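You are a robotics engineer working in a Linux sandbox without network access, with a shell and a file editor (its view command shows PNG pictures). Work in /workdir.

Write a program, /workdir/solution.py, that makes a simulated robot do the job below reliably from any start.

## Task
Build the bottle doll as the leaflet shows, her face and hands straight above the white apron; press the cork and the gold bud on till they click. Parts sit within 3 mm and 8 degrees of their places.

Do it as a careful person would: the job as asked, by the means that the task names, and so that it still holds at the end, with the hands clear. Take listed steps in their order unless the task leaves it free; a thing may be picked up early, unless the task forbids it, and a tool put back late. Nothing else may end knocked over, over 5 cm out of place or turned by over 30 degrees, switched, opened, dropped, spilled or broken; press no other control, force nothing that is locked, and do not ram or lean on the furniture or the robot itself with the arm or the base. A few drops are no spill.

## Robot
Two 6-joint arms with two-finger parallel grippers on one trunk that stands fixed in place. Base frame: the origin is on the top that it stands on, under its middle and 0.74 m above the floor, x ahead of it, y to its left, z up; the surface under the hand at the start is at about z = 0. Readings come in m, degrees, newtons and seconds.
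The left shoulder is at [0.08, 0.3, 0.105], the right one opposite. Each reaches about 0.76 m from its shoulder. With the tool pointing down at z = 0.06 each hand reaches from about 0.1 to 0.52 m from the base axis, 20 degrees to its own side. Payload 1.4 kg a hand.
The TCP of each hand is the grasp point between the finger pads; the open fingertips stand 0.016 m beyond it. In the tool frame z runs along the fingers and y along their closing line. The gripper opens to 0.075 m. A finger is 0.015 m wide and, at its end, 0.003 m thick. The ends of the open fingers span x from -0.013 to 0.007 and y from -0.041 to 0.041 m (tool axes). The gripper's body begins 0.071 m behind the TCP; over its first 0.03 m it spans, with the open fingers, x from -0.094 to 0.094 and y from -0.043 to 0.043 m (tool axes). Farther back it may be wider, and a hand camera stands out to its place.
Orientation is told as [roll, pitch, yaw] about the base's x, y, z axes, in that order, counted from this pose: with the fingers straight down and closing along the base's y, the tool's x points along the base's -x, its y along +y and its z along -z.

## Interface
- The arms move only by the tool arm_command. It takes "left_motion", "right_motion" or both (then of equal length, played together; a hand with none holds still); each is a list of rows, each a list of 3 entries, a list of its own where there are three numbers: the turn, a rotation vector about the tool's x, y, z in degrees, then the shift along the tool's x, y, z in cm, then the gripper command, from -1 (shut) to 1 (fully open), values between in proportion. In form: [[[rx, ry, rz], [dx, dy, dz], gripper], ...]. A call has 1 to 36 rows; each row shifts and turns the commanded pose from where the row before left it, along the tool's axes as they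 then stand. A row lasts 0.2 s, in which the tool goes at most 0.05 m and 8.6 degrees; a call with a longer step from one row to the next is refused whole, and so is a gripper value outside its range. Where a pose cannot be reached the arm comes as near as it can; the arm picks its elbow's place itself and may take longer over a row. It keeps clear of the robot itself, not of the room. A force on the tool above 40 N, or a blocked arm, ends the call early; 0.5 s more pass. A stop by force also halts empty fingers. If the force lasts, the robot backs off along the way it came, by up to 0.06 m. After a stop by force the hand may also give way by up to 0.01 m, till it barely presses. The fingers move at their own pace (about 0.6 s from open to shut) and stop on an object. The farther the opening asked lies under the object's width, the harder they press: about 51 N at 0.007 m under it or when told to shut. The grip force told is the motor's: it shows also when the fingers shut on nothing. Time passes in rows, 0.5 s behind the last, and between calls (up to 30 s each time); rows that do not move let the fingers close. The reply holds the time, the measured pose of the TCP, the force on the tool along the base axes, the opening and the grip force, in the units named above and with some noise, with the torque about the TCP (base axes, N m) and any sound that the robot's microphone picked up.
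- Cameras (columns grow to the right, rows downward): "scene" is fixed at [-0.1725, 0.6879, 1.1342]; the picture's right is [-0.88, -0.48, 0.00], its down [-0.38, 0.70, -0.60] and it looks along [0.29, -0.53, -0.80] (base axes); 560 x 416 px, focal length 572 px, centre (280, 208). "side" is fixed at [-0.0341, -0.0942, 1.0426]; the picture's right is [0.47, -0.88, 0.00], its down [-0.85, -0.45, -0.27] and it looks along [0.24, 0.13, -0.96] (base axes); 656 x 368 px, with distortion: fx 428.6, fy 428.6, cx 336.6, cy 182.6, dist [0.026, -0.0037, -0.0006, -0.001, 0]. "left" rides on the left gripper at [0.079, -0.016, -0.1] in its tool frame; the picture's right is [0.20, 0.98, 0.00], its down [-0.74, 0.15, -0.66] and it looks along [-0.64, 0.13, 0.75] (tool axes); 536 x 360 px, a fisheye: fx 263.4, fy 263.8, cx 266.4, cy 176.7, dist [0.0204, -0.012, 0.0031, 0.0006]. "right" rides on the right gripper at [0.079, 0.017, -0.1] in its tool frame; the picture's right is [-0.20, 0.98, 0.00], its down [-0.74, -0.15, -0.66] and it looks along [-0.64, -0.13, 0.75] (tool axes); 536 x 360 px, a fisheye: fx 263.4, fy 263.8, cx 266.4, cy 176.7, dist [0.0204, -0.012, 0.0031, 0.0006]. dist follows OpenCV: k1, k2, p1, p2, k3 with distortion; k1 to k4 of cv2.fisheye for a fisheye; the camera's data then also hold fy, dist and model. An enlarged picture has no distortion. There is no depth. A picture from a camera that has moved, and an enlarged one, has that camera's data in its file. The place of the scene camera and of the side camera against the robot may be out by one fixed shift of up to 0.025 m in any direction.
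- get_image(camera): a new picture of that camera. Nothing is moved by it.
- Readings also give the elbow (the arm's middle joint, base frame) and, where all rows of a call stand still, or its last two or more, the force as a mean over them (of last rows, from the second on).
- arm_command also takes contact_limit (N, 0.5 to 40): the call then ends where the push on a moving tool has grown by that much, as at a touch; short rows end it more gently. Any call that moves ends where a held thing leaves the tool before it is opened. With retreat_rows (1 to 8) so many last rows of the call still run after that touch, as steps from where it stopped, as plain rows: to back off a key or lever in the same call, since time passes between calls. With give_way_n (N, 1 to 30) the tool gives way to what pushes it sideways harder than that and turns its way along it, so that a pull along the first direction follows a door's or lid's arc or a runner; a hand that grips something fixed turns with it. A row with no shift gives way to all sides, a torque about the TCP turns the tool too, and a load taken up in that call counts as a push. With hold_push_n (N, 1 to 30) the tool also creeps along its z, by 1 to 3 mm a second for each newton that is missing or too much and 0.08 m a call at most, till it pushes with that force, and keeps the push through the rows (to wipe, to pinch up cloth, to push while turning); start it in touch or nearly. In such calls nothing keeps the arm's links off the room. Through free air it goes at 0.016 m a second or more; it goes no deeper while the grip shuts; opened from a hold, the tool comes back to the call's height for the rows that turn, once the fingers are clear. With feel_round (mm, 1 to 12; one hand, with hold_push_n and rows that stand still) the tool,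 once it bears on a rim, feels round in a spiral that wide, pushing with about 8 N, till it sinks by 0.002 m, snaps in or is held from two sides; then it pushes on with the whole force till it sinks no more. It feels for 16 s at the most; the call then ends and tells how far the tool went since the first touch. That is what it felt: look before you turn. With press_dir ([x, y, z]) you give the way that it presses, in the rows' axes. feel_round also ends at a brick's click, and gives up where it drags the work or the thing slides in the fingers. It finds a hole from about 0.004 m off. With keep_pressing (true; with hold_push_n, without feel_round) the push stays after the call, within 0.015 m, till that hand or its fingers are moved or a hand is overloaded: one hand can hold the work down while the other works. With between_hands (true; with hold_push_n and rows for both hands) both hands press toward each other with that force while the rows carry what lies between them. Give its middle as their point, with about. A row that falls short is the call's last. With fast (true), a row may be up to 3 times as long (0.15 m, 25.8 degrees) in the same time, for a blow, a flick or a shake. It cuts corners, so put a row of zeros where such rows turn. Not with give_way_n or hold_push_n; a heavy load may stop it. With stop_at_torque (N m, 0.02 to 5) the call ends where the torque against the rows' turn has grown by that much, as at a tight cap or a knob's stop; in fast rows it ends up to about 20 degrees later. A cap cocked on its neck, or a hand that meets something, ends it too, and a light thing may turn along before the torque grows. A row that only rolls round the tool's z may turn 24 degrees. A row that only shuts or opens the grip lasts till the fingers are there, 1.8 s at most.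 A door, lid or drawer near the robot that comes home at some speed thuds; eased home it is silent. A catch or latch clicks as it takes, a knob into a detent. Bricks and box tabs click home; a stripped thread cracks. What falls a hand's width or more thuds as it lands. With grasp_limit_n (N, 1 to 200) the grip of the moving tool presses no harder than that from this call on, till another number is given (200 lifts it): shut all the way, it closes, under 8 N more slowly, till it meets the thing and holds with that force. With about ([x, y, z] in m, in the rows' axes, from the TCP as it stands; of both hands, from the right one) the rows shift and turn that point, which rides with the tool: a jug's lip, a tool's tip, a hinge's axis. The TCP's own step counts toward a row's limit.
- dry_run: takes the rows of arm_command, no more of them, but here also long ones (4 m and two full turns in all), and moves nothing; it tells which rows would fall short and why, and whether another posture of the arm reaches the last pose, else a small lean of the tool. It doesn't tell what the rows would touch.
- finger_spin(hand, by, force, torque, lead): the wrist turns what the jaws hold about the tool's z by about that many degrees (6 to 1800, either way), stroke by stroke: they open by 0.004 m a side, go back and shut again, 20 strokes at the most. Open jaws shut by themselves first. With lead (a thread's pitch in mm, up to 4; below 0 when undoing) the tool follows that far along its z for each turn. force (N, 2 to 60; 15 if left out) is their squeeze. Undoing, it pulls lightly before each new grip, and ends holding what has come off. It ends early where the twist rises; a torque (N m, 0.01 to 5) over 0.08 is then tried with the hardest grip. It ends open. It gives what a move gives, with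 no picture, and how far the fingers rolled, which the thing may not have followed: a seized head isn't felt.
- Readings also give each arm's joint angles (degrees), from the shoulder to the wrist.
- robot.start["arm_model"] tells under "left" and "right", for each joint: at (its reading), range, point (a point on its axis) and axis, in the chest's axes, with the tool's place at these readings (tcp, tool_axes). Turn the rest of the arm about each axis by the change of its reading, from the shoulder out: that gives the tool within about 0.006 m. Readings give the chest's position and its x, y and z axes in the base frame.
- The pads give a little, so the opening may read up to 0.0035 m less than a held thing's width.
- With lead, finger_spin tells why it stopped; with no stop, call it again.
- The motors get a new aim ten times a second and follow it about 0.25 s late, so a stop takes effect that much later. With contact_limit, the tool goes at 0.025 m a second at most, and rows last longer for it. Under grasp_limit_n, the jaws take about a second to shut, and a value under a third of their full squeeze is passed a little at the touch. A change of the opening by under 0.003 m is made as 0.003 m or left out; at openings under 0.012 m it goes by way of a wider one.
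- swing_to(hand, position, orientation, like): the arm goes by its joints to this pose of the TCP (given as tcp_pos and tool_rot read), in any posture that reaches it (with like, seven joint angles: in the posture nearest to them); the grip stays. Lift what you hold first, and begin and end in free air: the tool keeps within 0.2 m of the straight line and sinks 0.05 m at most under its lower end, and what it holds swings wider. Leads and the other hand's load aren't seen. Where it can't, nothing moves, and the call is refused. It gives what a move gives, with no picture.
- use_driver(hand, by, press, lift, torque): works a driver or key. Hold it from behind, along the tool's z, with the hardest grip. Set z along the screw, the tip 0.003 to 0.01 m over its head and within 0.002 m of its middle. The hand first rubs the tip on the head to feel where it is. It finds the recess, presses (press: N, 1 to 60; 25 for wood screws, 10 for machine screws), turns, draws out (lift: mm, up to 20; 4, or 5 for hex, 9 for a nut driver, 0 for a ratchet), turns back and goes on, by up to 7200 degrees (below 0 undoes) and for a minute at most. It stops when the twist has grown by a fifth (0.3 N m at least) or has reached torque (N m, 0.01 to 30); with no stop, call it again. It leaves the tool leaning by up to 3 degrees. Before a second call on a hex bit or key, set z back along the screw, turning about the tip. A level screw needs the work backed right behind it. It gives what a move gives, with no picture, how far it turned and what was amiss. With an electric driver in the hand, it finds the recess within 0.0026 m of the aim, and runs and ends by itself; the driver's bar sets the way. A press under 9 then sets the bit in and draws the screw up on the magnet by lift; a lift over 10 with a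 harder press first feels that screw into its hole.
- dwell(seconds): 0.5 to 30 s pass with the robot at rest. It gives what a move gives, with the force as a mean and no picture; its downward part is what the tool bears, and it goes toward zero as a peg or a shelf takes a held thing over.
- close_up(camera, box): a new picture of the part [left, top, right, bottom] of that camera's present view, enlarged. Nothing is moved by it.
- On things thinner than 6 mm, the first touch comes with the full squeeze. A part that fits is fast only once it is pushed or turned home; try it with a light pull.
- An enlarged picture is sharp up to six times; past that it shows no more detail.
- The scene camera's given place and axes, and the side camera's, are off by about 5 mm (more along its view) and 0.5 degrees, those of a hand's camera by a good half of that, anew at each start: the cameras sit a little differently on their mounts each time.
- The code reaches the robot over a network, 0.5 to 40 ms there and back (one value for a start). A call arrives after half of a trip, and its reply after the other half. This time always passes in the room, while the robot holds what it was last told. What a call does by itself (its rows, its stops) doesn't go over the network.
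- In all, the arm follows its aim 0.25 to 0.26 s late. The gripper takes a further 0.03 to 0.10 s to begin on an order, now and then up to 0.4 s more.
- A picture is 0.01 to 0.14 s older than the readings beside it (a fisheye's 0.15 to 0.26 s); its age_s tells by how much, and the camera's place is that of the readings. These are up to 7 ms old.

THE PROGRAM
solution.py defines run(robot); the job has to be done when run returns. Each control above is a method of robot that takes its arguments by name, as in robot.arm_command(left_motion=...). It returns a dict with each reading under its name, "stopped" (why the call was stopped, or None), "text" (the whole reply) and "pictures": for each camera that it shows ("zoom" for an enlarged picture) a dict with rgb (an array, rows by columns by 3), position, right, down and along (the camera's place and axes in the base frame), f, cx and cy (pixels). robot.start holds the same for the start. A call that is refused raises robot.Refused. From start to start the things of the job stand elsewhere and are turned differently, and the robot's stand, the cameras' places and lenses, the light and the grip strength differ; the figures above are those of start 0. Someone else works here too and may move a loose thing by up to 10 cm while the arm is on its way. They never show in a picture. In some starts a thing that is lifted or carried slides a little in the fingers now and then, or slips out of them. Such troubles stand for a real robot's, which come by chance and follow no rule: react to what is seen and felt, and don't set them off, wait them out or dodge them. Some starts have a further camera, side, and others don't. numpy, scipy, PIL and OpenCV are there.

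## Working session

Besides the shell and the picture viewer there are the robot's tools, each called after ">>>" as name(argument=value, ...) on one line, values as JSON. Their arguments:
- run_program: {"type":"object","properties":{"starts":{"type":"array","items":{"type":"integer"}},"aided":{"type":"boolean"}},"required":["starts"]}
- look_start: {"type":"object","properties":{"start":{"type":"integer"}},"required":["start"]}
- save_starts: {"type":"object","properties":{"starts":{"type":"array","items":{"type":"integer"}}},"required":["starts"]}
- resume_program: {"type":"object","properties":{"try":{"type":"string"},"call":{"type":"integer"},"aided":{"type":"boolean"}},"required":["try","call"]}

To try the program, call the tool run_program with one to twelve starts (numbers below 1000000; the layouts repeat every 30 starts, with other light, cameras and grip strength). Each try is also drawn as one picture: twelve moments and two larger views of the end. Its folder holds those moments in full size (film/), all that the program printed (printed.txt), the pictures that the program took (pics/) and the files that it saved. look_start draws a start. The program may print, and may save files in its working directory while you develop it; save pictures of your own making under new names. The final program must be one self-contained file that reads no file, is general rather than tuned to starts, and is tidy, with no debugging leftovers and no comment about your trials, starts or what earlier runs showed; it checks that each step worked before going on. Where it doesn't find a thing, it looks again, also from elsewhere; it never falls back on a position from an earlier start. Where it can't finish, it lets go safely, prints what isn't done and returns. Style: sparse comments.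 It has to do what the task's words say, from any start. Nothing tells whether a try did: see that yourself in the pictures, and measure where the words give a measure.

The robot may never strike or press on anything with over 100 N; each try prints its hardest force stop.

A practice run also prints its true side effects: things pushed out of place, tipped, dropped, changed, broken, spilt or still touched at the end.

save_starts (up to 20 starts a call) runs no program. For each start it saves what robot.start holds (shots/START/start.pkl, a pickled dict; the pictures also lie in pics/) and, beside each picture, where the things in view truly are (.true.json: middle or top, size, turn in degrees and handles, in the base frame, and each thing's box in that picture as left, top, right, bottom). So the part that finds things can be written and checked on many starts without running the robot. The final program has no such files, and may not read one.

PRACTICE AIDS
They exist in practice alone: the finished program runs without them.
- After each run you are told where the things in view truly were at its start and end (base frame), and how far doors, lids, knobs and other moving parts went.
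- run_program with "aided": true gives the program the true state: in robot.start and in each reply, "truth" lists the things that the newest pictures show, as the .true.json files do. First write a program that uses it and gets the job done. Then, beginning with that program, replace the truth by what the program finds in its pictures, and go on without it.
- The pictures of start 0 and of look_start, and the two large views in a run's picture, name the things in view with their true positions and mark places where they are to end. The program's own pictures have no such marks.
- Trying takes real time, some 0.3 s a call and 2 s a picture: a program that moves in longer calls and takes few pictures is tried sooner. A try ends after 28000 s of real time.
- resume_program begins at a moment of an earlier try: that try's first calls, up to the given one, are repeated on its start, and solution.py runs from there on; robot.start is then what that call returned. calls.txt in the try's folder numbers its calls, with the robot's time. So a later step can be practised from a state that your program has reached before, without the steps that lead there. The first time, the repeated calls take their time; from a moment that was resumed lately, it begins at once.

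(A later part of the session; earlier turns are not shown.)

```bash
cd /workdir && wc -l src/*.py && cat src/h_plan.py
```

```text
   229 src/a_geom.py
   295 src/b_shape.py
   149 src/c_parts.py
   148 src/d_fit.py
   159 src/e_belief.py
   265 src/f_scene.py
   203 src/g_arm.py
   278 src/h_plan.py
   286 src/i_find.py
   656 src/j_job.py
  2668 total


# ---------------------------------------------------------------- planning

HOVER, STAND_OFF, LIFT = 16.0, 48.0, 32.0
FRONT = -140 * DEG


@lru_cache(maxsize=None)
def grips_on(part, makeshift):
    """Tool poses in the part's frame, with a cost for gripping near the edge of the pads.

    makeshift: a pot may also be gripped aslant or end to end, which will do to get it out of a corner.
    """
    seats = [(7 - m, 16 - m, m) for m in (10, 8, 6.5, 5.2, 4.2, 3.3)] + [(-0.5, 16 - m, m) for m in (7, 5.5, 4.4)]
    seats = np.array([s for s in seats if s[2] > (4 if part.holds[0] > 8 else 0) and s[2] > (7.5 if part.holds[0] > 22 else 0)])
    slants = [0, 28, -28, 50, -50] if "black" in part.paints else [0]
    slants = np.array(slants + [23, -23, 45, -45, 67, -67, 90] * (makeshift and part.lies > 100 * DEG)) * DEG
    turn, slant, lean, height, k = grid(spaced(0, 345, 15) * DEG, slants, spaced(-180, 172.5, 7.5) * DEG, part.holds, range(len(seats)))
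    if "green" in part.paints:
        turn = np.where(np.sin(turn) >= 0, 1, -1) * np.pi / 2 + wrap(2 * turn + np.pi) / 4.5
    R = rotz(turn) @ rot(np.outer(slant, EX)) @ tool_rot(0, lean)
    x, z, margin = seats[k].T
    G = pose(R, np.outer(height, EZ) - x[:, None] * R[..., 0] - z[:, None] * R[..., 2])
    return G, 4 / margin + 0.3 * np.abs(slant) + 0.004 * (height - part.holds[0])


def own_room(part, G, gap):
    """For each grip, how far the hand keeps off the part itself with the fingers that far apart."""
    X = apply(inv(G), part.shape.points)
    i, j = np.nonzero((np.abs(X[..., 1]) > gap / 2 - 4) | (X[..., 2] < -50))
    room = np.full(len(G), 4.0)
    np.minimum.at(room, i, hand_shape(round(gap)).distance(X[i, j]))
    return room


def outward(side, point):
    return bearing(point - foot_of(side))


def backed(T, distances):
    return shifted(T, -np.multiply.outer(distances, T[:3, 2]))


def cheapest(cost, most):
    order = np.argsort(cost, axis=None)[:most]
    return order[np.isfinite(cost.ravel()[order])]


class Planner:
    def __init__(self, scene):
        self.scene, self.shunned, self.cornered = scene, [], False

    def shun(self, side, T):
        self.shunned.append((side, T))

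    def dislike(self, side, T):
        """A cost for hand poses like those in which something has gone wrong."""
        return sum(3 * np.exp((np.sum(T[..., :3, :3] * S[:3, :3], (-1, -2)) - 3) / 0.2 - (norm((T - S)[..., :3, 3]) / 120) ** 2)
                   for hand, S in self.shunned if hand == side)

    def reachable(self, side, T):
        return (self.scene.slack(side, self.scene.joints_for(side, T)) > 2 * DEG).all()

    def posture_cost(self, side, T):
        q = self.scene.joints_for(side, T)
        slack = self.scene.slack(side, q)
        return np.where(slack > 3 * DEG, 4 * DEG / np.maximum(slack, 0.01) + 0.12 * (q[..., 4] ** 2 + q[..., 5] ** 2), np.inf)

    def pressing_cost(self, side, T):
        """A cost for how far the soft joints have to be bent to press down from there."""
        q = self.scene.joints_for(side, T)
        asked = pushing(q, side, -24 * EZ)
        return np.where(slack_of(asked) > 3 * DEG, 4 * DEG / np.maximum(slack_of(asked), 0.01) + 5 * np.abs(asked - q).max(-1), np.inf)

    def view(self, side, point, distance, rise, azimuth=None, skip=(), avoid=(), higher=0):
        """A hand pose whose camera sees the point from about that distance, elevation and compass direction.

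        higher: how far above the point the hand's own fingers have to leave the view free.
        """
        scene = self.scene
        turn, lean, bank, across = grid(spaced(-135, 135, 15), spaced(-40, 100, 7), [-25, 0, 25], [-0.4, 0, 0.4])
        R, mount = tool_rot(outward(side, point) + turn * DEG, lean * DEG, bank * DEG), scene.local[side + " camera"]
        rays = np.einsum("nij,nj->ni", R @ mount[:3, :3], unit(np.c_[across, -0.27 + 0 * across, 1 + 0 * across]))
        T = pose(R, point - distance * rays - R @ mount[:3, 3])
        cost = self.posture_cost(side, T) + 3 * np.abs(np.arcsin(-rays[:, 2]) - rise) + 0.6 * np.abs(across)
        cost += 0.25 * norm(scene.joints_for(side, T) - scene.joints(side)) + self.dislike(side, T)
        if azimuth is not None:
            cost += 1.5 * np.abs(wrap(bearing(rays)[:, None] - np.atleast_1d(azimuth))).min(1)
        lowest = apply(T, hand_shape(0).V)[..., 2].min(1)
        cost[(lowest < max(scene.floor + 22, 62)) | (T[:, 0, 3] > (470 if scene.floor else 560))] = np.inf
        balls = np.vstack([scene.thing_balls(side), *[scene.arm_balls(other(side), H) for H in avoid]])
        covers = scene.covers(side, pose(), skip, False) + [(hand_shape(round(scene.gap[other(side)])), H) for H in avoid[:1]]
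        probes = point + np.array([[0, 0, 0], [8, 0, 4], [-8, 0, 4], [0, 8, 4], [0, -8, 4]])
        probes[:, 2] = np.maximum(probes[:, 2], scene.support(probes) + 2)
        ring = point + higher * EZ + 13 * rotz(spaced(0, 315, 45) * DEG) @ EX
        for chunk in np.array_split(cheapest(cost, 900), 30):
            for i in chunk[scene.clearance(side, T[chunk], 0, balls) > 20] if len(chunk) else ():
                eye = (T[i] @ mount)[:3, 3]
                if higher and hand_shape(0, False).blocks(mount[:3, 3], apply(inv(T[i]), ring), 1).any():
                    continue
                if any(s.blocks(apply(inv(H), [eye])[0], apply(inv(H), probes), 0).any() for s, H in covers):
                    continue
                if not len(avoid) or scene.room_beside(other(side), np.array(avoid), T[i]) > 5:
                    return T[i]
        return None

    def open_grips(self, side, name):
        """The grips on a part as it lies that the arm reaches without touching the ground, with their costs."""
        scene, part = self.scene, self.scene.kit[name]
        G, cost = grips_on(part, self.cornered)
        T = scene.where(name)
        keep = (G[:, :3, 2] @ T[2, :3] < (0.1 if name == "cork" or T[2, 3] > 60 else -0.5)) & (G[:, :3, 0] @ T[2, :3] < 0.75)
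        G, cost, H = G[keep], cost[keep], T @ G[keep]
        hand = hand_shape(round(part.width + 8))
        keep = (apply(H, hand.V)[..., 2] - hand.V_padding).min(1) > 1
        G, cost, H = G[keep], cost[keep], H[keep]
        cost = cost + self.posture_cost(side, H) + 0.5 * np.abs(H[:, 2, 1]) + self.dislike(side, H)
        room = np.minimum(*(off_own_foot(side, apply(H, hand.V - back * EZ)) for back in (0, STAND_OFF)))
        keep, cost = np.isfinite(cost) & (room > 1), cost + np.maximum(12 - room, 0) / 12
        G, cost, H = G[keep], cost[keep], H[keep]
        keep = (scene.above_ground(apply(H, hand.V)) - hand.V_padding).min(1, initial=FAR) > 1
        G, cost = G[keep], cost[keep]
        room = np.max([own_room(part, G, part.width + extra) for extra in (8, 22)], 0)
        keep = (own_room(part, G, part.width + 2.5) > -0.2) & (room > 2)
        return G[keep], (cost + 0.2 * (4 - room))[keep]

    def opening_for(self, side, name, H, held_at=None, extras=(22, 14, 8), least=1.0):
        """How wide the fingers can open around the part with the hand at H, or None if they can't get there."""
        scene, part = self.scene, self.scene.kit[name]
        path = backed(H, np.array([0, 12, 28, STAND_OFF]))
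        G = inv(scene.where(name) if held_at is None else held_at) @ path[:1]
        if not self.reachable(side, path):
            return None
        balls = scene.thing_balls(side, [name])
        for extra in extras:
            gap = round(part.width + extra)
            if own_room(part, G, gap)[0] > 1 + least and scene.clearance(side, path, gap, balls, False).min() > least:
                return gap
        return None

    def can_pick(self, side, name, G):
        H = self.scene.where(name) @ G
        return self.reachable(side, shifted(H, LIFT * EZ)) and self.opening_for(side, name, H) is not None

    def can_put(self, side, name, goal, G, rise):
        scene, H = self.scene, goal @ G
        path = shifted(H, np.outer(np.linspace(0, rise, 6), EZ))
        least = -3 if scene.parent[name] == side else 0.5
        if not self.reachable(side, path) or self.opening_for(side, name, H, goal, (14, 8), least) is None:
            return False
        return scene.clearance(side, path, scene.kit[name].width, scene.thing_balls(side, [name]), False).min() > least

    def best_move(self, side, name, G, cost, goals, rise):
        """The cheapest workable grip and goal; goals and cost have a row for each choice and a column for each grip."""
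        H, held = goals @ G, self.scene.holder(name) == side
        cost = cost + np.maximum(*(self.posture_cost(side, shifted(H, h * EZ)) for h in (0, rise)))
        cost = cost + self.dislike(side, H)
        if self.scene.kit[name].clicks and rise != LIFT:
            cost = cost + self.pressing_cost(side, H)
        picks, tries = {}, 0
        for k in cheapest(cost, 4000):
            choice, i = divmod(k, len(G))
            if tries > 150 and i % 5:
                continue
            if i not in picks:
                picks[i], tries = 3 * (held or self.can_pick(side, name, G[i])), tries + 1
            if picks[i] or held:
                if self.can_put(side, name, goals[choice, i], G[i], rise):
                    return cost[choice, i], G[i], goals[choice, i]
                picks[i], tries = picks[i] - 1, tries + 1
            if tries > 300:
                break
        return None

    def grips(self, side, name):
        if self.scene.parent[name] == side:
            return inv(self.scene.local[name])[None], np.zeros(1)
        return self.open_grips(side, name)

    def onto_doll(self, side, name):
        scene, part = self.scene, self.scene.kit[name]
        G, cost = self.grips(side, name)
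        level = np.abs(G[:, 2, 1]) < 0.3
        G, cost = G[level], cost[level]
        seat = scene.spindle(name)[1] @ pose(p=part.seat * EZ)
        heading = outward(side, seat[:3, 3]) - bearing(seat[:3, 0]) - (bearing(G[:, :3, 1]) - np.pi / 2)
        spins = 0 * heading[None] if part.faces else heading + spaced(-60, 60, 15)[:, None] * DEG
        if name in scene.on_doll():
            spins = 0 * heading[None] + (0 if part.faces else bearing(scene.local[name][:3, 0]))
            return self.best_move(side, name, G, cost, seat @ pose(rotz(spins)), 0)
        return self.best_move(side, name, G, cost, seat @ pose(rotz(spins)), part.entry - part.seat + HOVER)

    def room_at(self, X, skip):
        """How far each spot is from things and from steps in the ground."""
        balls = self.scene.thing_balls(None, skip)
        balls = balls[balls[:, 2] < 100][::2]
        return np.array([(norm(balls[:, :2] - x[:2]) - balls[:, 3]).min() for x in X])

    def work_spot(self):
        """A free spot on the table that both hands reach well."""
        X = np.stack(grid(spaced(240, 480, 10), spaced(-180, 180, 10), [0.0]), -1)
        room, reach = self.room_at(X, ["bottle"]), np.maximum(*(norm((X - foot_of(s))[:, :2]) for s in SIDE))
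        cost = np.abs(reach - 390) / 100 + np.maximum(300 - X[:, 0], 0) / 100 + (np.maximum(85 - room, 0) / 40) ** 2
        cost[(self.scene.support(X) > 0) | (room < 36) | (self.scene.above_ground(X + 5 * EZ) < 4)] = np.inf
        return X[cost.argmin()] if np.isfinite(cost.min()) else self.scene.where("bottle")[:3, 3]

    def bottle_move(self, side, spot):
        """Brings the bottle to the spot with its apron as nearly toward the right arm as one grip allows."""
        G, cost = self.grips(side, "bottle")
        yaws = spaced(-180, 172.5, 7.5) * DEG
        goals = np.repeat(pose(rotz(FRONT + yaws), spot)[:, None], len(G), 1)
        return self.best_move(side, "bottle", G, cost + 2.5 * np.maximum(np.abs(yaws) - 0.1, 0)[:, None], goals, LIFT)

    def turn_spots(self, side, name):
        X = np.stack(grid(spaced(190, 440, 10), spaced(-470, 420, 10), [0.0]), -1)
        reach = norm((X - foot_of(side))[:, :2])
        X, reach = X[(reach > 200) & (reach < 400)], reach[(reach > 200) & (reach < 400)]
        X[:, 2] = self.scene.support(X)
        room = self.room_at(X, [name])
        cost = np.abs(reach - 280) / 150 + (np.maximum(80 - room, 0) / 40) ** 2 + np.maximum(np.abs(X[:, 1]) - 380, 0) / 60
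        if "bottle" in self.scene.parent and name != "bottle":
            cost += np.maximum(150 - norm((X - self.scene.where("bottle")[:3, 3])[:, :2]), 0) / 40
        cost[room < self.scene.kit[name].width / 2 + 8] = np.inf
        spots = []
        while len(spots) < 3 and np.isfinite(cost.min()):
            spots.append(X[cost.argmin()])
            cost[norm(X - spots[-1]) < 70] = np.inf
        return spots

    def turn_over(self, side, name):
        """A grip, and a pose to set the part down in, that bring it nearest to standing the way it is needed."""
        scene, part = self.scene, self.scene.kit[name]
        G, grip_cost = self.grips(side, name)
        keep = np.argsort(grip_cost + np.random.default_rng(0).uniform(0, 0.5, len(G)))[:1500]
        G, grip_cost = G[keep], grip_cost[keep]
        turn, lean, bank = grid(spaced(-120, 120, 15), spaced(-45, 52.5, 7.5), spaced(-40, 40, 8))
        hand, doll = hand_shape(round(part.width + 8)), scene.where("bottle")
        for spot in self.turn_spots(side, name) if len(G) else ():
            away = outward(side, spot)
            R = tool_rot(away + turn * DEG, lean * DEG, bank * DEG)
            low = (R[:, 2] @ hand.V.T - hand.V_padding).min(1)
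            arm_cost = self.posture_cost(side, pose(R, spot + 25 * EZ)) + np.where(low < -30, np.inf, 0)
            R, low, arm_cost = (a[np.isfinite(arm_cost)] for a in (R, low, arm_cost))
            tilted = np.einsum("jab,ib->jia", R, G[:, 2, :3])
            tilt = np.arccos(np.clip(np.abs(tilted[..., 2]) if part.flips else tilted[..., 2], -1, 1))
            cost = 2 * tilt + 0.6 * np.clip(tilt - 0.25, 0, 1) * (1 - np.cos(bearing(tilted) - away))
            if part.faces:
                front = np.einsum("jab,ib->jia", R, G[:, 0, :3])
                wanted = bearing(doll[:3, 0]) + away - outward(side, doll[:3, 3])
                cost += 0.6 * np.maximum(np.abs(wrap(bearing(front) - wanted)) - 0.3, 0)
            ups, which = np.unique(R[:, 2].round(4), axis=0, return_inverse=True)
            bottom = np.array([(H @ ups.T).min(0) for H in apply(inv(G), part.shape.points[:200])]).T[which.ravel()]
            drop = np.maximum(bottom - low[:, None] + 1.3, 0.3)
            cost += np.where(drop < 6, 0.08 * drop, np.inf) + 0.5 * grip_cost + 0.5 * arm_cost[:, None]
            best = np.argsort(cost, 0)[:4]
            columns = np.arange(len(G))
            goals = pose(R[best]) @ inv(G)
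            middle = goals[..., :3, :3] @ part.centre + goals[..., :3, 3]
            goals[..., :2, 3] += spot[:2] - middle[..., :2]
            goals[..., 2, 3] += spot[2] + (drop - bottom)[best, columns]
            move = self.best_move(side, name, G, 2 * cost[best, columns], goals, LIFT)
            if move:
                return move
        return None

    def lay_down(self, side, name):
        """Some pose to let a held part go in, close over the ground."""
        scene = self.scene
        hand, held = hand_shape(round(scene.kit[name].width + 14)), scene.local[name]
        level = swing(scene.where(name)[:3, 2], EZ) @ scene.where(side)[:3, :3]
        for spot in self.turn_spots(side, name):
            for R in (rotz(outward(side, spot) - bearing(level[:, 1]) + np.pi / 2) @ level, tool_rot(outward(side, spot), 0)):
                lowest = apply(pose(R) @ held, scene.shapes[name].points)[:, 2].min()
                H = pose(R, spot - lowest * EZ - apply(pose(R) @ held, [scene.kit[name].centre])[0] * [1, 1, 0])
                if (apply(H, hand.V)[:, 2] - hand.V_padding).min() > spot[2] - 14 and self.reachable(side, H):
                    return H @ held
        raise Setback(f"there is no place for the {name}")
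```

```bash
cd /workdir && cat src/f_scene.py
```

```text
BOARDS = ("left board", "right board")
LEAFLET_ROOM = Solid([np.vstack([LEAFLET.V - 6 * EX, LEAFLET.V + 120 * EX])], "white")
FAR = 30.0


def other(side):
    return "right" if side == "left" else "left"


def balls_at(X, radius):
    return np.c_[X, np.full(len(X), radius)]


def link_points(q, side):
    """Points along the forearm, the wrist and the motor on it."""
    _, axes, points = forward(q, side, True)
    elbow, knuckle, wrist = (points[..., j, None, :] for j in (2, 3, 4))
    forearm = elbow + (knuckle - elbow) * np.linspace(0, 1, 7)[:, None]
    return np.concatenate([forearm, (knuckle + wrist) / 2, wrist, wrist + 70 * axes[..., 4, None, :]], -2)


def upper_arm(side, T):
    """Balls for an arm's foot and upper arm, with the room that the other arm has to leave them."""
    foot, shoulder, elbow = forward(inverse(T, side), side, True)[2][:3]
    return balls_at(np.vstack([np.linspace(foot * [1, 1, 0], foot, 3), np.linspace(shoulder, elbow, 8)]), 64)


def off_own_foot(side, corners):
    x, y, z = np.moveaxis(corners - foot_of(side) * [1, 1, 0], -1, 0)
    return np.maximum(np.hypot(x, np.maximum(np.abs(y) - 55 * np.clip(1 - z / 130, 0, 1), 0)) - 68, z - 180).min(-1)


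def resting_pose(side):
    return pose(tool_rot(0, 35 * DEG), [320, 385 * SIDE[side], 255])


class Scene(Belief):
    """The belief with shapes: what covers what in a picture, and how much room a hand has."""

    def __init__(self, reply):
        self.kit = make_kit()
        super().__init__(reply)
        self.shapes = {name: part.shape for name, part in self.kit.items()}
        self.shapes.update({BOARDS[0]: BOARD, BOARDS[1]: BOARD, "leaflet": LEAFLET})
        self.floor, self.ghosts, self.score = 135.0, {}, 0.0

    def loosen(self, name, sigma, about=(0, 0, 0)):
        super().loosen(name, sigma * [1, 1, 1, 1, 1, not (name in self.kit and self.kit[name].round)], about)

    def doubt_depth(self, side, name, depth):
        """Allows for what one camera sees poorly: how far off a held part is, and how it leans that way."""
        grip = inv(self.local[name])[:3, 3]
        ray = unit(grip - (inv(self.where(name)) @ self.where(side + " camera"))[:3, 3])
        self.allow(name, [np.r_[depth * ray, 0 * EZ], np.r_[0 * EZ, 1.5 * DEG * unit(np.cross(ray, EZ))]], grip)

    def forget(self, name):
        """Gives a thing up for lost; till it is found, the hands keep away from where the doll may reach."""
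        self.ghosts.pop(name, None)
        if self.holder(name) and self.holder("bottle") and self.misfit(name)[0] < 30:
            low, high, radius = (0, 200 if self.on_doll() else 80, 105) if name == "bottle" else (80, STEM_TOP, 25)
            self.ghosts[name] = balls_at(self.where("bottle")[:3, 3] * [1, 1, 0] + np.outer(spaced(low, high, 20), EZ), radius)
        super().forget(name)

    def figure(self, name):
        """A thing's shape together with what sits firmly on it, and the names of all that."""
        riders = [rider for rider in self.kit if self.parent.get(rider) == name and rider != "cork"]
        members = [(self.shapes[name], pose())] + [(self.shapes[rider], self.local[rider]) for rider in riders]
        return Group(members) if riders else self.shapes[name], [name] + riders

    def things(self):
        return [name for name in self.shapes if self.holder(name)]

    def holder(self, name):
        """The table or the hand that bears a thing; None if its place is unknown."""
        while name not in (*SIDE, "table", None):
            name = self.parent.get(name)
        return name

    def carried(self, side):
        return [name for name in self.things() if self.holder(name) == side]

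    def centre(self, name):
        return apply(self.where(name), [self.kit[name].centre])[0]

    def on_doll(self):
        return [name for name in self.kit if self.parent.get(name) in ("bottle", "cork")]

    def spindle(self, name):
        """The neck or stem that a part goes on, and the doll's frame as that has it."""
        if self.kit[name].entry < STEM_TOP:
            return "bottle", self.where("bottle")
        return "cork", self.where("cork") @ pose(p=-NECK_TOP * EZ)

    def misfit(self, name):
        """How far a part is beside its place and above it, and how far it is tilted and turned."""
        T = inv(self.where("bottle")) @ self.where(name)
        return norm(T[:2, 3]), T[2, 3] - self.kit[name].seat, tilt_of(T), bearing(T[:3, 0]) * self.kit[name].faces

    def turn_doubt(self, name):
        J = self.trace(name)[1][5]
        return np.sqrt(J @ self.P @ J)

    def support(self, X):
        height = np.zeros(np.shape(X)[:-1])
        for name in BOARDS:
            if name in self.parent:
                T = self.where(name)
                height[(np.abs((X - T[:3, 3]) @ T[:3, :2]) < BOARD.V.max(0)[:2]).all(-1)] = BOARD_TOP
        return height

    def above_ground(self, X):
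        clear = X[..., 2] - self.floor
        for name, solid in zip(BOARDS + ("leaflet",), (BOARD, BOARD, LEAFLET_ROOM)):
            if name in self.parent:
                T = self.where(name)
                clear = np.minimum(clear, solid.distance((X - T[:3, 3]) @ T[:3, :3]))
        return clear

    def thing_balls(self, side, skip=()):
        """Balls (x, y, z, radius) that stand for everything on the table, and for where lost things may be."""
        balls = [balls_at(np.outer(spaced(0, 600, 30), EZ), 58)]
        balls += [ghost for name, ghost in self.ghosts.items() if name not in self.parent]
        if side:
            balls.append(upper_arm(other(side), resting_pose(other(side))))
        for name in self.things():
            if name in skip or self.holder(name) in SIDE and side in (None, self.holder(name)):
                continue
            shape, T = self.shapes[name], self.where(name)
            if name in self.kit:
                balls.append(balls_at(apply(T, shape.points[:int(60 + 4 * shape.radius)]), 1.0))
            else:
                edges = shape.creases[shape.creases[:, 2] > BOARD_TOP - 1, :3]
                balls.append(balls_at(apply(T, edges), 8 if name == "leaflet" else 0))
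            if name == "right board":
                balls.append(balls_at(apply(T, PEGS[:-2]), 3.5))
        return np.vstack(balls)

    def arm_balls(self, side, T=None):
        T = self.where(side) if T is None else T
        gap = self.gap[side] / 2
        hand = [[-1, y, 8, 12] for y in (gap, -gap)] + [[-10, y, -12, 20] for y in (gap, -gap)]
        hand += [[x, y, z, 30] for x, z in ((-18, -42), (-18, -72), (-50, -62), (-80, -72)) for y in (gap + 8, 0, -gap - 8)]
        hand += [[-44, 0, z, 40] for z in (-110, -150, -190)] + [[x, 0, -115, 28] for x in (0, 40, 85)]
        hand = np.array(hand, float)
        balls = np.vstack([np.c_[apply(T, hand[:, :3]), hand[:, 3]], balls_at(link_points(self.joints_for(side, T), side), 48)])
        return np.vstack([balls + [0, 0, 0, 8], upper_arm(side, T)])

    def clearance(self, side, T, gap, balls, carrying=True, ground=True):
        """For each hand pose, the least distance from the ground and the balls, up to FAR."""
        hand = hand_shape(round(gap))
        corners, links = apply(T, hand.V), link_points(self.joints_for(side, T), side)
        clear = np.minimum(off_own_foot(side, corners), FAR)
        if ground:
            clear = np.minimum.reduce([clear, (self.above_ground(corners) - hand.V_padding).min(-1), self.above_ground(links).min(-1) - 45])
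        coarse = np.vstack([balls[balls[:, 3] > 4], balls[balls[:, 3] <= 4][::12]])
        clear = np.minimum(clear, (norm(links[:, :, None] - coarse[:, :3]) - coarse[:, 3]).min((1, 2)) - 48)
        movers = [(hand, T)]
        for name in self.carried(side) if carrying else ():
            held = T @ inv(self.where(side)) @ self.where(name)
            clear = np.minimum(clear, self.above_ground(apply(held, self.shapes[name].points[:80])).min(-1))
            movers.append((self.shapes[name], held))
        for shape, poses in movers:
            X = apply(inv(poses), balls[:, :3])
            reach = (balls[:, 3] + FAR)[:, None]
            i, j = np.nonzero(((X > shape.V.min(0) - reach) & (X < shape.V.max(0) + reach)).all(-1))
            np.minimum.at(clear, i, shape.distance(X[i, j]) - balls[j, 3])
        return clear

    def room_beside(self, side, poses, other_pose=None):
        """How far a hand at these poses keeps off the other arm."""
        return self.clearance(side, poses, self.gap[side], self.arm_balls(other(side), other_pose), False, False).min()

    def covers(self, side, camera, skip=(), hands=True):
        back = inv(camera)
        covers = [(self.shapes[name], back @ self.where(name)) for name in self.things() if name not in skip]
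        if hands:
            covers += [(hand_shape(round(self.gap[s]), s != side), back @ self.where(s)) for s in SIDE]
        return covers

    def sight(self, side, name):
        """A thing's pose in a camera's frame, and how its twist depends on the state."""
        (camera, K), (T, J) = self.trace(side + " camera"), self.trace(name)
        M = inv(camera) @ T
        return M, J - adjoint(inv(M)) @ K

    def absorb(self, pic, name, shape, fit, gate=np.inf):
        M, J = self.sight(pic.camera, name)
        middle = fit.points[0].mean(0)
        ray = middle - inv(fit.T)[:3, 3]
        size = 1 + np.sqrt(np.mean(np.sum((fit.points[0] - middle) * fit.points[1], 1) ** 2))
        pixel = norm(ray) / pic.f[0]
        doubt = np.diag(spread(0.1 + 0.0003 * norm(ray) + 0.5 * pixel, 0.1 + 8 / shape.radius + 30 * pixel / size) ** 2)
        doubt[:3, :3] += np.outer(ray, ray) * (0.002 + (0.04 + 0.35 * pixel) / size) ** 2
        A = fit.root @ adjoint(pose(p=middle))
        miss = fit.rest - fit.root @ untwist(inv(fit.T) @ M)
        return self.update(fit.root @ J, miss, np.eye(6) + A @ doubt @ A.T, gate)

    def match(self, pic, shape, M, C, covers):
        """The best fit to the picture around pose M with covariance C."""
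        X, m = shape.outline(inv(M)[:3, 3], 100)[:2]
        if not len(X):
            return Fit(M)
        J = np.c_[m, np.cross(X, m)]
        wide = 2.5 * np.sqrt(np.percentile(np.einsum("ij,jk,ik->i", J, C, J), 92))
        middle = apply(M, [shape.middle])[0]
        fine = max(0.9, 3 * norm(middle) / pic.f[0])
        first = np.clip(wide, 1.5 * fine, max(0.3 * shape.radius if isinstance(shape, Solid) else 5, 2 * fine))
        reaches = np.r_[np.geomspace(first, fine, 2 + int(np.log(first / fine) / 0.6)), fine]
        prior = M, np.linalg.inv(np.linalg.cholesky(C))
        starts = [M]
        if wide > 1.5 * first:
            turns = np.arange(6) * np.pi / 3
            sideways = np.c_[np.cos(turns), np.sin(turns), 0 * turns] @ swing(EZ, middle).T
            starts += list(shifted(M, sideways * min(0.6 * wide, 2 * first)))
        if len(starts) > 1:
            M = max((refine(shape, pic, T, reaches[:2], covers, prior, 150) for T in starts), key=lambda f: f.score).T
        return refine(shape, pic, M, reaches, covers, prior)

    def measure(self, pic, name, moved=None):
        """Refines a thing's pose from a picture just taken; tells whether it is seen, None if its place is hidden.

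        moved: how far it may have been pushed unnoticed.
        """
        side, (shape, members) = pic.camera, (self.shapes[name], [name]) if moved is None else self.figure(name)
        covers = self.covers(side, self.where(side + " camera"), members)
        M, J = self.sight(side, name)
        A = adjoint(pose(p=shape.middle))
        C = J @ self.P @ J.T + A @ np.diag(spread(0.25, 0.4) ** 2) @ A.T
        fit, loose = self.match(pic, shape, M, C, covers), False
        if moved is not None:
            second = self.match(pic, shape, M, C + A @ np.diag(moved ** 2) @ A.T, covers)
            change = inv(M) @ second.T
            impossible = name in self.on_doll() and (self.misfit(name)[1] + change[2, 3] < -2 or tilt_of(self.where(name) @ change) > 12 * DEG)
            if second.score > 1.12 * fit.score + 0.02 and not impossible:
                fit, loose = second, True
        if name == "bottle" and fit.score > 0.25 and moved is not None:
            turn, doubt = apron_turn(pic, fit.T, covers)
            if doubt:
                DBG.note("apron", turn / DEG, doubt / DEG)  #D
                self.recast(name, pose(rotz(turn + bearing((inv(M) @ fit.T)[:3, 0]))))
                self.loosen(name, doubt * np.r_[0 * EZ, EZ])
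                fit = refine(shape, pic, fit.T @ pose(rotz(turn)), [2, 1, 1], covers)
        paint = paint_score(shape, pic, fit.T, covers) if name in self.kit else 1.2 * fit.score
        seen, self.score = fit.count >= 30 and fit.score > (0.255 if name == "bud" else 0.18) and paint > 0.42, fit.score
        surprise = -1  #D
        if seen:
            if loose:
                self.loosen(name, moved, shape.middle)
            surprise = self.absorb(pic, name, shape, fit, 9)
            if surprise > 9 and moved is not None:
                self.loosen(name, moved, shape.middle)
                surprise = self.absorb(pic, name, shape, fit, 9)
            seen = surprise <= 9
        DBG.measured(self, pic, name, M, fit, paint, loose, surprise, seen)  #D
        return seen if fit.count >= 30 else None

    def measure_fingers(self, pic):
        side = pic.camera
        M, J = self.sight(side, side)
        shape = hand_shape(round(self.gap[side]), False)
        fit = self.match(pic, shape, M, J @ self.P @ J.T + np.diag(spread(0.3, 0.1) ** 2), ())
        DBG.measured(self, pic, "fingers", M, fit, 1, False, -1, fit.score > 0.25)  #D
        return fit.score > 0.25 and self.absorb(pic, side, shape, fit, 6) <= 6
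```

```bash
cd /workdir && sed -n 1,330p src/j_job.py
```

```text
# ---------------------------------------------------------------- the job

# Poses of the left hand that together overlook its half of the table: x, y, heading, lean, bank.
SURVEY = [(320, 340, 20, 10, 15), (360, 460, -80, -10, -15), (320, 260, -60, 0, -15), (320, 140, 40, -10, 15)]
PUSHED, SLID = spread([3, 3, 1], [3, 3, 6]), spread(2.5, 9)
NUDGED, STUCK = spread([3, 3, 0.2], [0.3, 0.3, 4]), spread([0.5, 0.5, 4], [2, 2, 12])
STILL, SWAYED = spread(0.2, 0.3), spread(0, 1.5)
FLEX = 0.36  # mm that a pressing hand reads too low for each newton


class Job:
    def __init__(self, robot):
        self.scene = Scene(robot.start)
        self.arms = {side: Arm(robot, self.scene, side) for side in SIDE}
        self.planner, self.finder = Planner(self.scene), Finder(self.scene)
        self.done, self.pressed, self.adjusted = set(), set(), []
        self.searches, self.puzzled, self.trouble, self.threaded = 0, 0, None, None

    # Getting about

    def sides_near(self, point):
        return sorted(SIDE, key=lambda side: norm(point - foot_of(side)))

    def go(self, side, T, ahead=0.0):
        """Travels to T; the other arm makes way if need be, also for a further move ahead along the fingers."""
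        scene, arm = self.scene, self.arms[side]
        way = arm.route(T) if scene.room_beside(side, backed(T, np.array([0, -ahead]))) > (10 if ahead else 0) else None
        if way is None:
            self.park(other(side))
            way = arm.route(T)
        try:
            if way is None:
                raise Setback(f"the {side} arm finds no free way")
            arm.travel(way)
        except Setback:
            self.planner.shun(side, T)
            raise

    def go_shut(self, side, T):
        """Travels to T with the fingers shut, as they then hide least."""
        scene, arm = self.scene, self.arms[side]
        if arm.opening and scene.clearance(side, arm.T[None], 0, scene.thing_balls(side), ground=False) < 15:
            if scene.clearance(side, T[None], scene.gap[side], scene.thing_balls(side)) > 12:
                self.go(side, T)
                return arm.grip(0)
            self.park(side)
        arm.grip(0)
        self.go(side, T)

    def parked(self, side):
        return norm((self.arms[side].T - resting_pose(side))[:3, 3]) < 15

    def park(self, side):
        if not self.parked(side):
            way = self.arms[side].route(resting_pose(side))
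            if way is None:
                raise Setback(f"the {side} arm finds no way back")
            self.arms[side].travel(way)

    # Looking

    def begin(self):
        """Raises each hand, and finds out how its camera sits by looking at its own fingers."""
        for side, arm in self.arms.items():
            if not self.parked(side):
                arm.glide(pose(tool_rot(0, 4 * DEG), np.r_[arm.T[:2, 3], max(150, arm.T[2, 3])]), rest=0)
                arm.glide(pose(tool_rot(0, 10 * DEG), np.r_[arm.T[:2, 3] - [15, 0], max(185, arm.T[2, 3])]))
                for opening in (75, 30):
                    arm.grip(opening)
                    self.scene.measure_fingers(arm.picture(apply(arm.T, box([7], [-opening / 2 - 8, opening / 2 + 8], [-35, 18])), 8))
                self.park(side)
        return True

    def survey(self):
        """Wide pictures of the whole table, from somewhat other poses each time."""
        scene, finder, rng = self.scene, self.finder, np.random.default_rng(self.searches)
        finder.pictures = []
        for side, arm in self.arms.items():
            if scene.carried(side):
                continue
            for x, y, *angles in SURVEY:
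                heading, lean, bank = (np.array(angles) + min(self.searches, 1) * rng.uniform([-25, 0, -8], [25, 15, 8])) * DEG
                T = pose(tool_rot(SIDE[side] * heading, lean, SIDE[side] * bank), [x, SIDE[side] * y, 200])
                if self.planner.reachable(side, T) and scene.clearance(side, T[None], 0, scene.thing_balls(side)) > 14:
                    self.go_shut(side, T)
                    finder.pictures.append(arm.picture())
            self.park(side)
            if not self.searches:
                arm.gain[:] = finder.balance(side)
        self.searches += 1
        finder.spot_fixtures()

    def look(self, side, name, moved):
        """Measures a thing in an enlarged picture; tells whether it was about where it was thought."""
        scene = self.scene
        pic = self.arms[side].picture(apply(scene.where(name), scene.figure(name)[0].points[:60]), 14)
        return scene.measure(pic, name, moved)

    def identify(self, side, name, spot, parent="table", least=0.22):
        radius = self.scene.figure(name)[0].radius
        centre = spot + (self.scene.kit[name].centre * 0.8 if parent == "table" else 0)
        return self.finder.identify(self.arms[side].picture(centre[None], 1.2 * radius + 24), name, spot, parent, least)

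    def ground(self, name):
        """Takes a part to stand upright on the ground if it looks so."""
        scene, part = self.scene, self.scene.kit[name]
        if part.flips and tilt_of(scene.where(name)) > np.pi / 2:
            scene.recast(name, pose(rot(np.pi * EX), 2 * part.centre))
        T = scene.where(name)
        if tilt_of(T) < 9 * DEG and scene.parent[name] == "table":
            scene.stand(name, float(scene.support(T[:3, 3][None])[0]), 4)

    def face(self, name, spot, rise=55 * DEG):
        """Brings a free hand's camera to bear on a spot; tells which hand."""
        scene, distance = self.scene, 170 + 2 * self.scene.shapes[name].radius
        for reach in (distance, distance + 70):
            for side in self.sides_near(spot):
                T = None if scene.carried(side) else self.planner.view(side, spot + scene.kit[name].centre, reach, rise, skip=[name])
                if T is not None:
                    self.go_shut(side, T)
                    return side
        return None

    def inspect(self, name, spot, rise=55 * DEG):
        side = self.face(name, spot, 35 * DEG if name in ("bottle", "bud") else rise)
        if side and self.identify(side, name, spot):
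            self.ground(name)
            DBG.say("found", name, DBG.off(self.scene, name))  #D
            return True
        if side:
            self.planner.shun(side, self.arms[side].T)
        return False

    def inspect_doll(self, name):
        """Looks whether a lost part has landed on the neck or stem."""
        scene, part = self.scene, self.scene.kit[name]
        side = self.see_front(part.seat + part.centre[2], 22 * DEG)
        spindle, frame = scene.spindle(name)
        if self.identify(side, name, apply(frame, [part.seat * EZ + part.centre])[0], spindle):
            self.ground(name)
            if part.round:
                scene.recast(name, pose(rotz(-bearing(scene.local[name][:3, 0]))))
            if scene.misfit(name)[0] > 9:
                scene.forget(name)
        return scene.holder(name)

    def inspect_cork_hole(self):
        scene = self.scene
        if scene.holder(BOARDS[0]):
            T = scene.where(BOARDS[0]) @ pose(p=CORK_HOLE)
            side = self.face("cork", T[:3, 3], 30 * DEG)
            scene.put("cork", "table", T, spread([1.5, 1.5, 0.5], [1.5, 1.5, 0]))
            if not (side and self.look(side, "cork", NUDGED)):
                scene.forget("cork")
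        return scene.holder("cork")

    def spot(self, name):
        if name == "cork" and self.inspect_cork_hole():
            return True
        return any(self.inspect(name, spot) for spot in self.finder.candidates(name)[:2 + self.searches // 2])

    def take_stock(self):
        """Finds everything, the tall things first: till then the hands stay above them."""
        scene = self.scene
        for _ in range(3):
            self.survey()
            if all(scene.holder(name) for name in (*BOARDS, "leaflet")):
                break
        if not (scene.holder("bottle") or self.spot("bottle")):
            self.find("bottle")
        if scene.holder("cork") or self.spot("cork"):
            scene.floor = 72.0
        for name in scene.kit:
            if not scene.holder(name):
                self.spot(name)
        scene.floor = 0.0
        return True

    def find(self, name):
        for _ in range(3):
            self.survey()
            if self.spot(name) or name != "bottle" and self.inspect_doll(name):
                return
        raise GiveUp(f"the {name} can't be found")

    def recognise(self, side, name):
        """Checks from where the hand is that a part lies as believed; raises if plans for it have to be made anew."""
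        scene, before = self.scene, self.scene.where(name)
        parent = scene.parent[name]
        seen = self.look(side, name, STUCK if name == self.threaded else SLID if parent in SIDE else PUSHED)
        spot = scene.centre(name)
        if parent == "table":
            spot[2] = scene.support(spot[None])[0]
        doubtful = seen and scene.score < 0.32 and parent in (side, "table") and name != self.threaded
        if doubtful and self.identify(side, name, spot, parent, 1.25 * scene.score + 0.02):
            self.ground(name)
        elif seen or seen is None and parent not in SIDE:
            change = untwist(inv(before) @ scene.where(name))
            if parent in SIDE or norm(change[:3]) < 8 and norm(change[3:5]) < 12 * DEG and abs(change[5]) < 20 * DEG:
                self.puzzled = 0
                return
        elif parent in SIDE:
            self.puzzled += 1
            if self.holds(side, name) and self.identify(side, name, spot, side):
                self.ground(name)
        else:
            scene.forget(name)
            if parent == "table" and self.identify(side, name, spot):
                self.ground(name)
        raise Setback(f"the {name} isn't as it was")

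    # Handling

    def holds(self, side, name):
        return self.scene.gap[side] > min(0.6 * self.scene.kit[name].width, self.scene.kit[name].width - 4.5)

    def grasp(self, side, name, G):
        scene, arm, part = self.scene, self.arms[side], self.scene.kit[name]
        H = scene.where(name) @ G
        opening = self.planner.opening_for(side, name, H) or part.width + 8
        arm.grip(opening)
        self.go(side, backed(H, STAND_OFF), STAND_OFF)
        try:
            for back, move in ((20, arm.glide), (0, arm.nudge)):
                self.recognise(side, name)
                if not self.planner.reachable(side, backed(scene.where(name) @ G, np.array([0, STAND_OFF]))):
                    raise Setback(f"the {name} is out of reach this way")
                H = scene.where(name) @ G
                move(backed(H, back), 8)
            arm.settle(H, (0.9, 0.7))
            DBG.say("grasp", name, side, "open", opening, DBG.off(scene, name), "miss", untwist(inv(H) @ arm.T)[:3], "lag", arm.lag(), "lean", round(180 - tilt_of(H) / DEG))  #D
            if norm((arm.T - H)[:3, 3]) > 3.5 + len(self.planner.shunned):
                raise Setback(f"the fingers don't get round the {name}")
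            arm.grip(0)
            DBG.say("gap", round(scene.gap[side], 1))  #D
            if not -6.5 - 8 * self.planner.cornered < scene.gap[side] - part.width < 3 or not self.holds(side, name):
                scene.loosen(name, PUSHED, part.centre)
                raise Setback(f"the grip on the {name} isn't right")
        except Setback:
            self.planner.shun(side, H)
            arm.grip(opening)
            arm.glide(backed(H, STAND_OFF), 8)
            raise
        scene.hand_over(name, side)
        scene.loosen(name, spread(1.2, 3), part.centre)

    def pick(self, side, name, G):
        arm = self.arms[side]
        self.grasp(side, name, G)
        arm.relax()
        arm.exert(self.scene.kit[name].weight)
        arm.glide(shifted(arm.T, LIFT * EZ), 6)
        self.recognise(side, name)
        DBG.say("held", name, untwist(self.scene.local[name] @ G) / spread(1, 1), DBG.off(self.scene, name))  #D

    def release(self, side, name, parent):
        scene, arm = self.scene, self.arms[side]
        opening = self.planner.opening_for(side, name, arm.T, None, (14, 8), 0.5) or scene.kit[name].width + 8
        arm.relax()
        self.puzzled = 0
        if parent == "table":
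            scene.hand_over(name, parent)
        else:
            self.drop_in(name)
        away = backed(arm.T, np.array([6, 20, STAND_OFF]))
        arm.grip(opening, arm.squeeze)
        for T, speed in zip(away, (3, 5, 10)):
            arm.nudge(T, speed)

    def set_down(self, side, name, goal):
        scene, arm, part = self.scene, self.arms[side], self.scene.kit[name]
        self.go(side, shifted(goal @ inv(scene.local[name]), LIFT * EZ))
        if self.puzzled < 3:
            self.recognise(side, name)
        H = goal @ inv(scene.local[name])
        corners = hand_shape(round(part.width + 14))
        H = shifted(H, max(0, 0.8 - (scene.above_ground(apply(H, corners.V)) - corners.V_padding).min()) * EZ)
        if not self.planner.reachable(side, backed(H, np.array([0, STAND_OFF]))):
            raise Setback(f"the {name} has shifted in the fingers")
        arm.glide(shifted(H, 5 * EZ), 6)
        arm.nudge(shifted(H, 2 * EZ))
        arm.nudge(shifted(H, -0.3 * EZ))
        self.release(side, name, "table")
        self.planner.cornered = False
        scene.loosen(name, spread([1.5, 1.5, 2], [2, 2, 2]) * (1 + tilt_of(goal) / (8 * DEG)), part.centre)
        self.recognise(side, name)
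        self.ground(name)
        DBG.say("set down", name, DBG.off(scene, name))  #D

    def watch(self, side, name, poses):
        """Brings the other hand's camera to see the doll from the side, clear of these poses of this hand."""
        scene, part, watcher = self.scene, self.scene.kit[name], other(side)
        top = STEM_TOP if part.entry == STEM_TOP else NECK_TOP
        point = apply(scene.where("bottle"), [(0.9 * top + 0.1 * part.seat + 8) * EZ])[0]
        across = bearing(np.outer([1, -1], poses[0][:3, 1]) - 0.6 * poses[0][:3, 2])
        if part.clicks:
            poses = [*poses, *scene.truly(side, pushing(scene.joints_for(side, poses[-2]), side, np.outer([-15, -30], EZ)))]
        for distance in (235, 290):
            T = self.planner.view(watcher, point, distance, 12 * DEG, across, ["bottle", name, *scene.on_doll()], poses)
            if T is not None:
                self.go_shut(watcher, T)
                return self.check_doll(watcher, scene.spindle(name)[0])
        self.park(watcher)

    def watchers(self, side):
        return [] if self.parked(other(side)) else [other(side)]

    def look_at_spindle(self, side, spindle):
        return self.look(side, spindle, NUDGED if spindle == "bottle" else STILL)

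    def check_doll(self, side, spindle="bottle"):
        """Looks whether the doll still stands where it was."""
        if not self.look_at_spindle(side, spindle):
            self.scene.forget("bottle")
            raise Setback("the doll isn't where it was")

    def line_up(self, side, name):
        """Measures the held part against the neck or stem under it."""
        scene, part = self.scene, self.scene.kit[name]
        spindle, frame = scene.spindle(name)
        top = min(part.entry, NECK_TOP if spindle == "bottle" else STEM_TOP)
        points = np.vstack([apply(scene.where(name), part.shape.points[:60]), apply(frame, [top * EZ, (top - 55) * EZ])])
        points = points[points[:, 2] < top + 85]
        sure = []
        for viewer in [side] + self.watchers(side):
            pic = self.arms[viewer].picture(points, 16)
            if viewer == side:
                held = scene.measure(pic, name, SLID)
```

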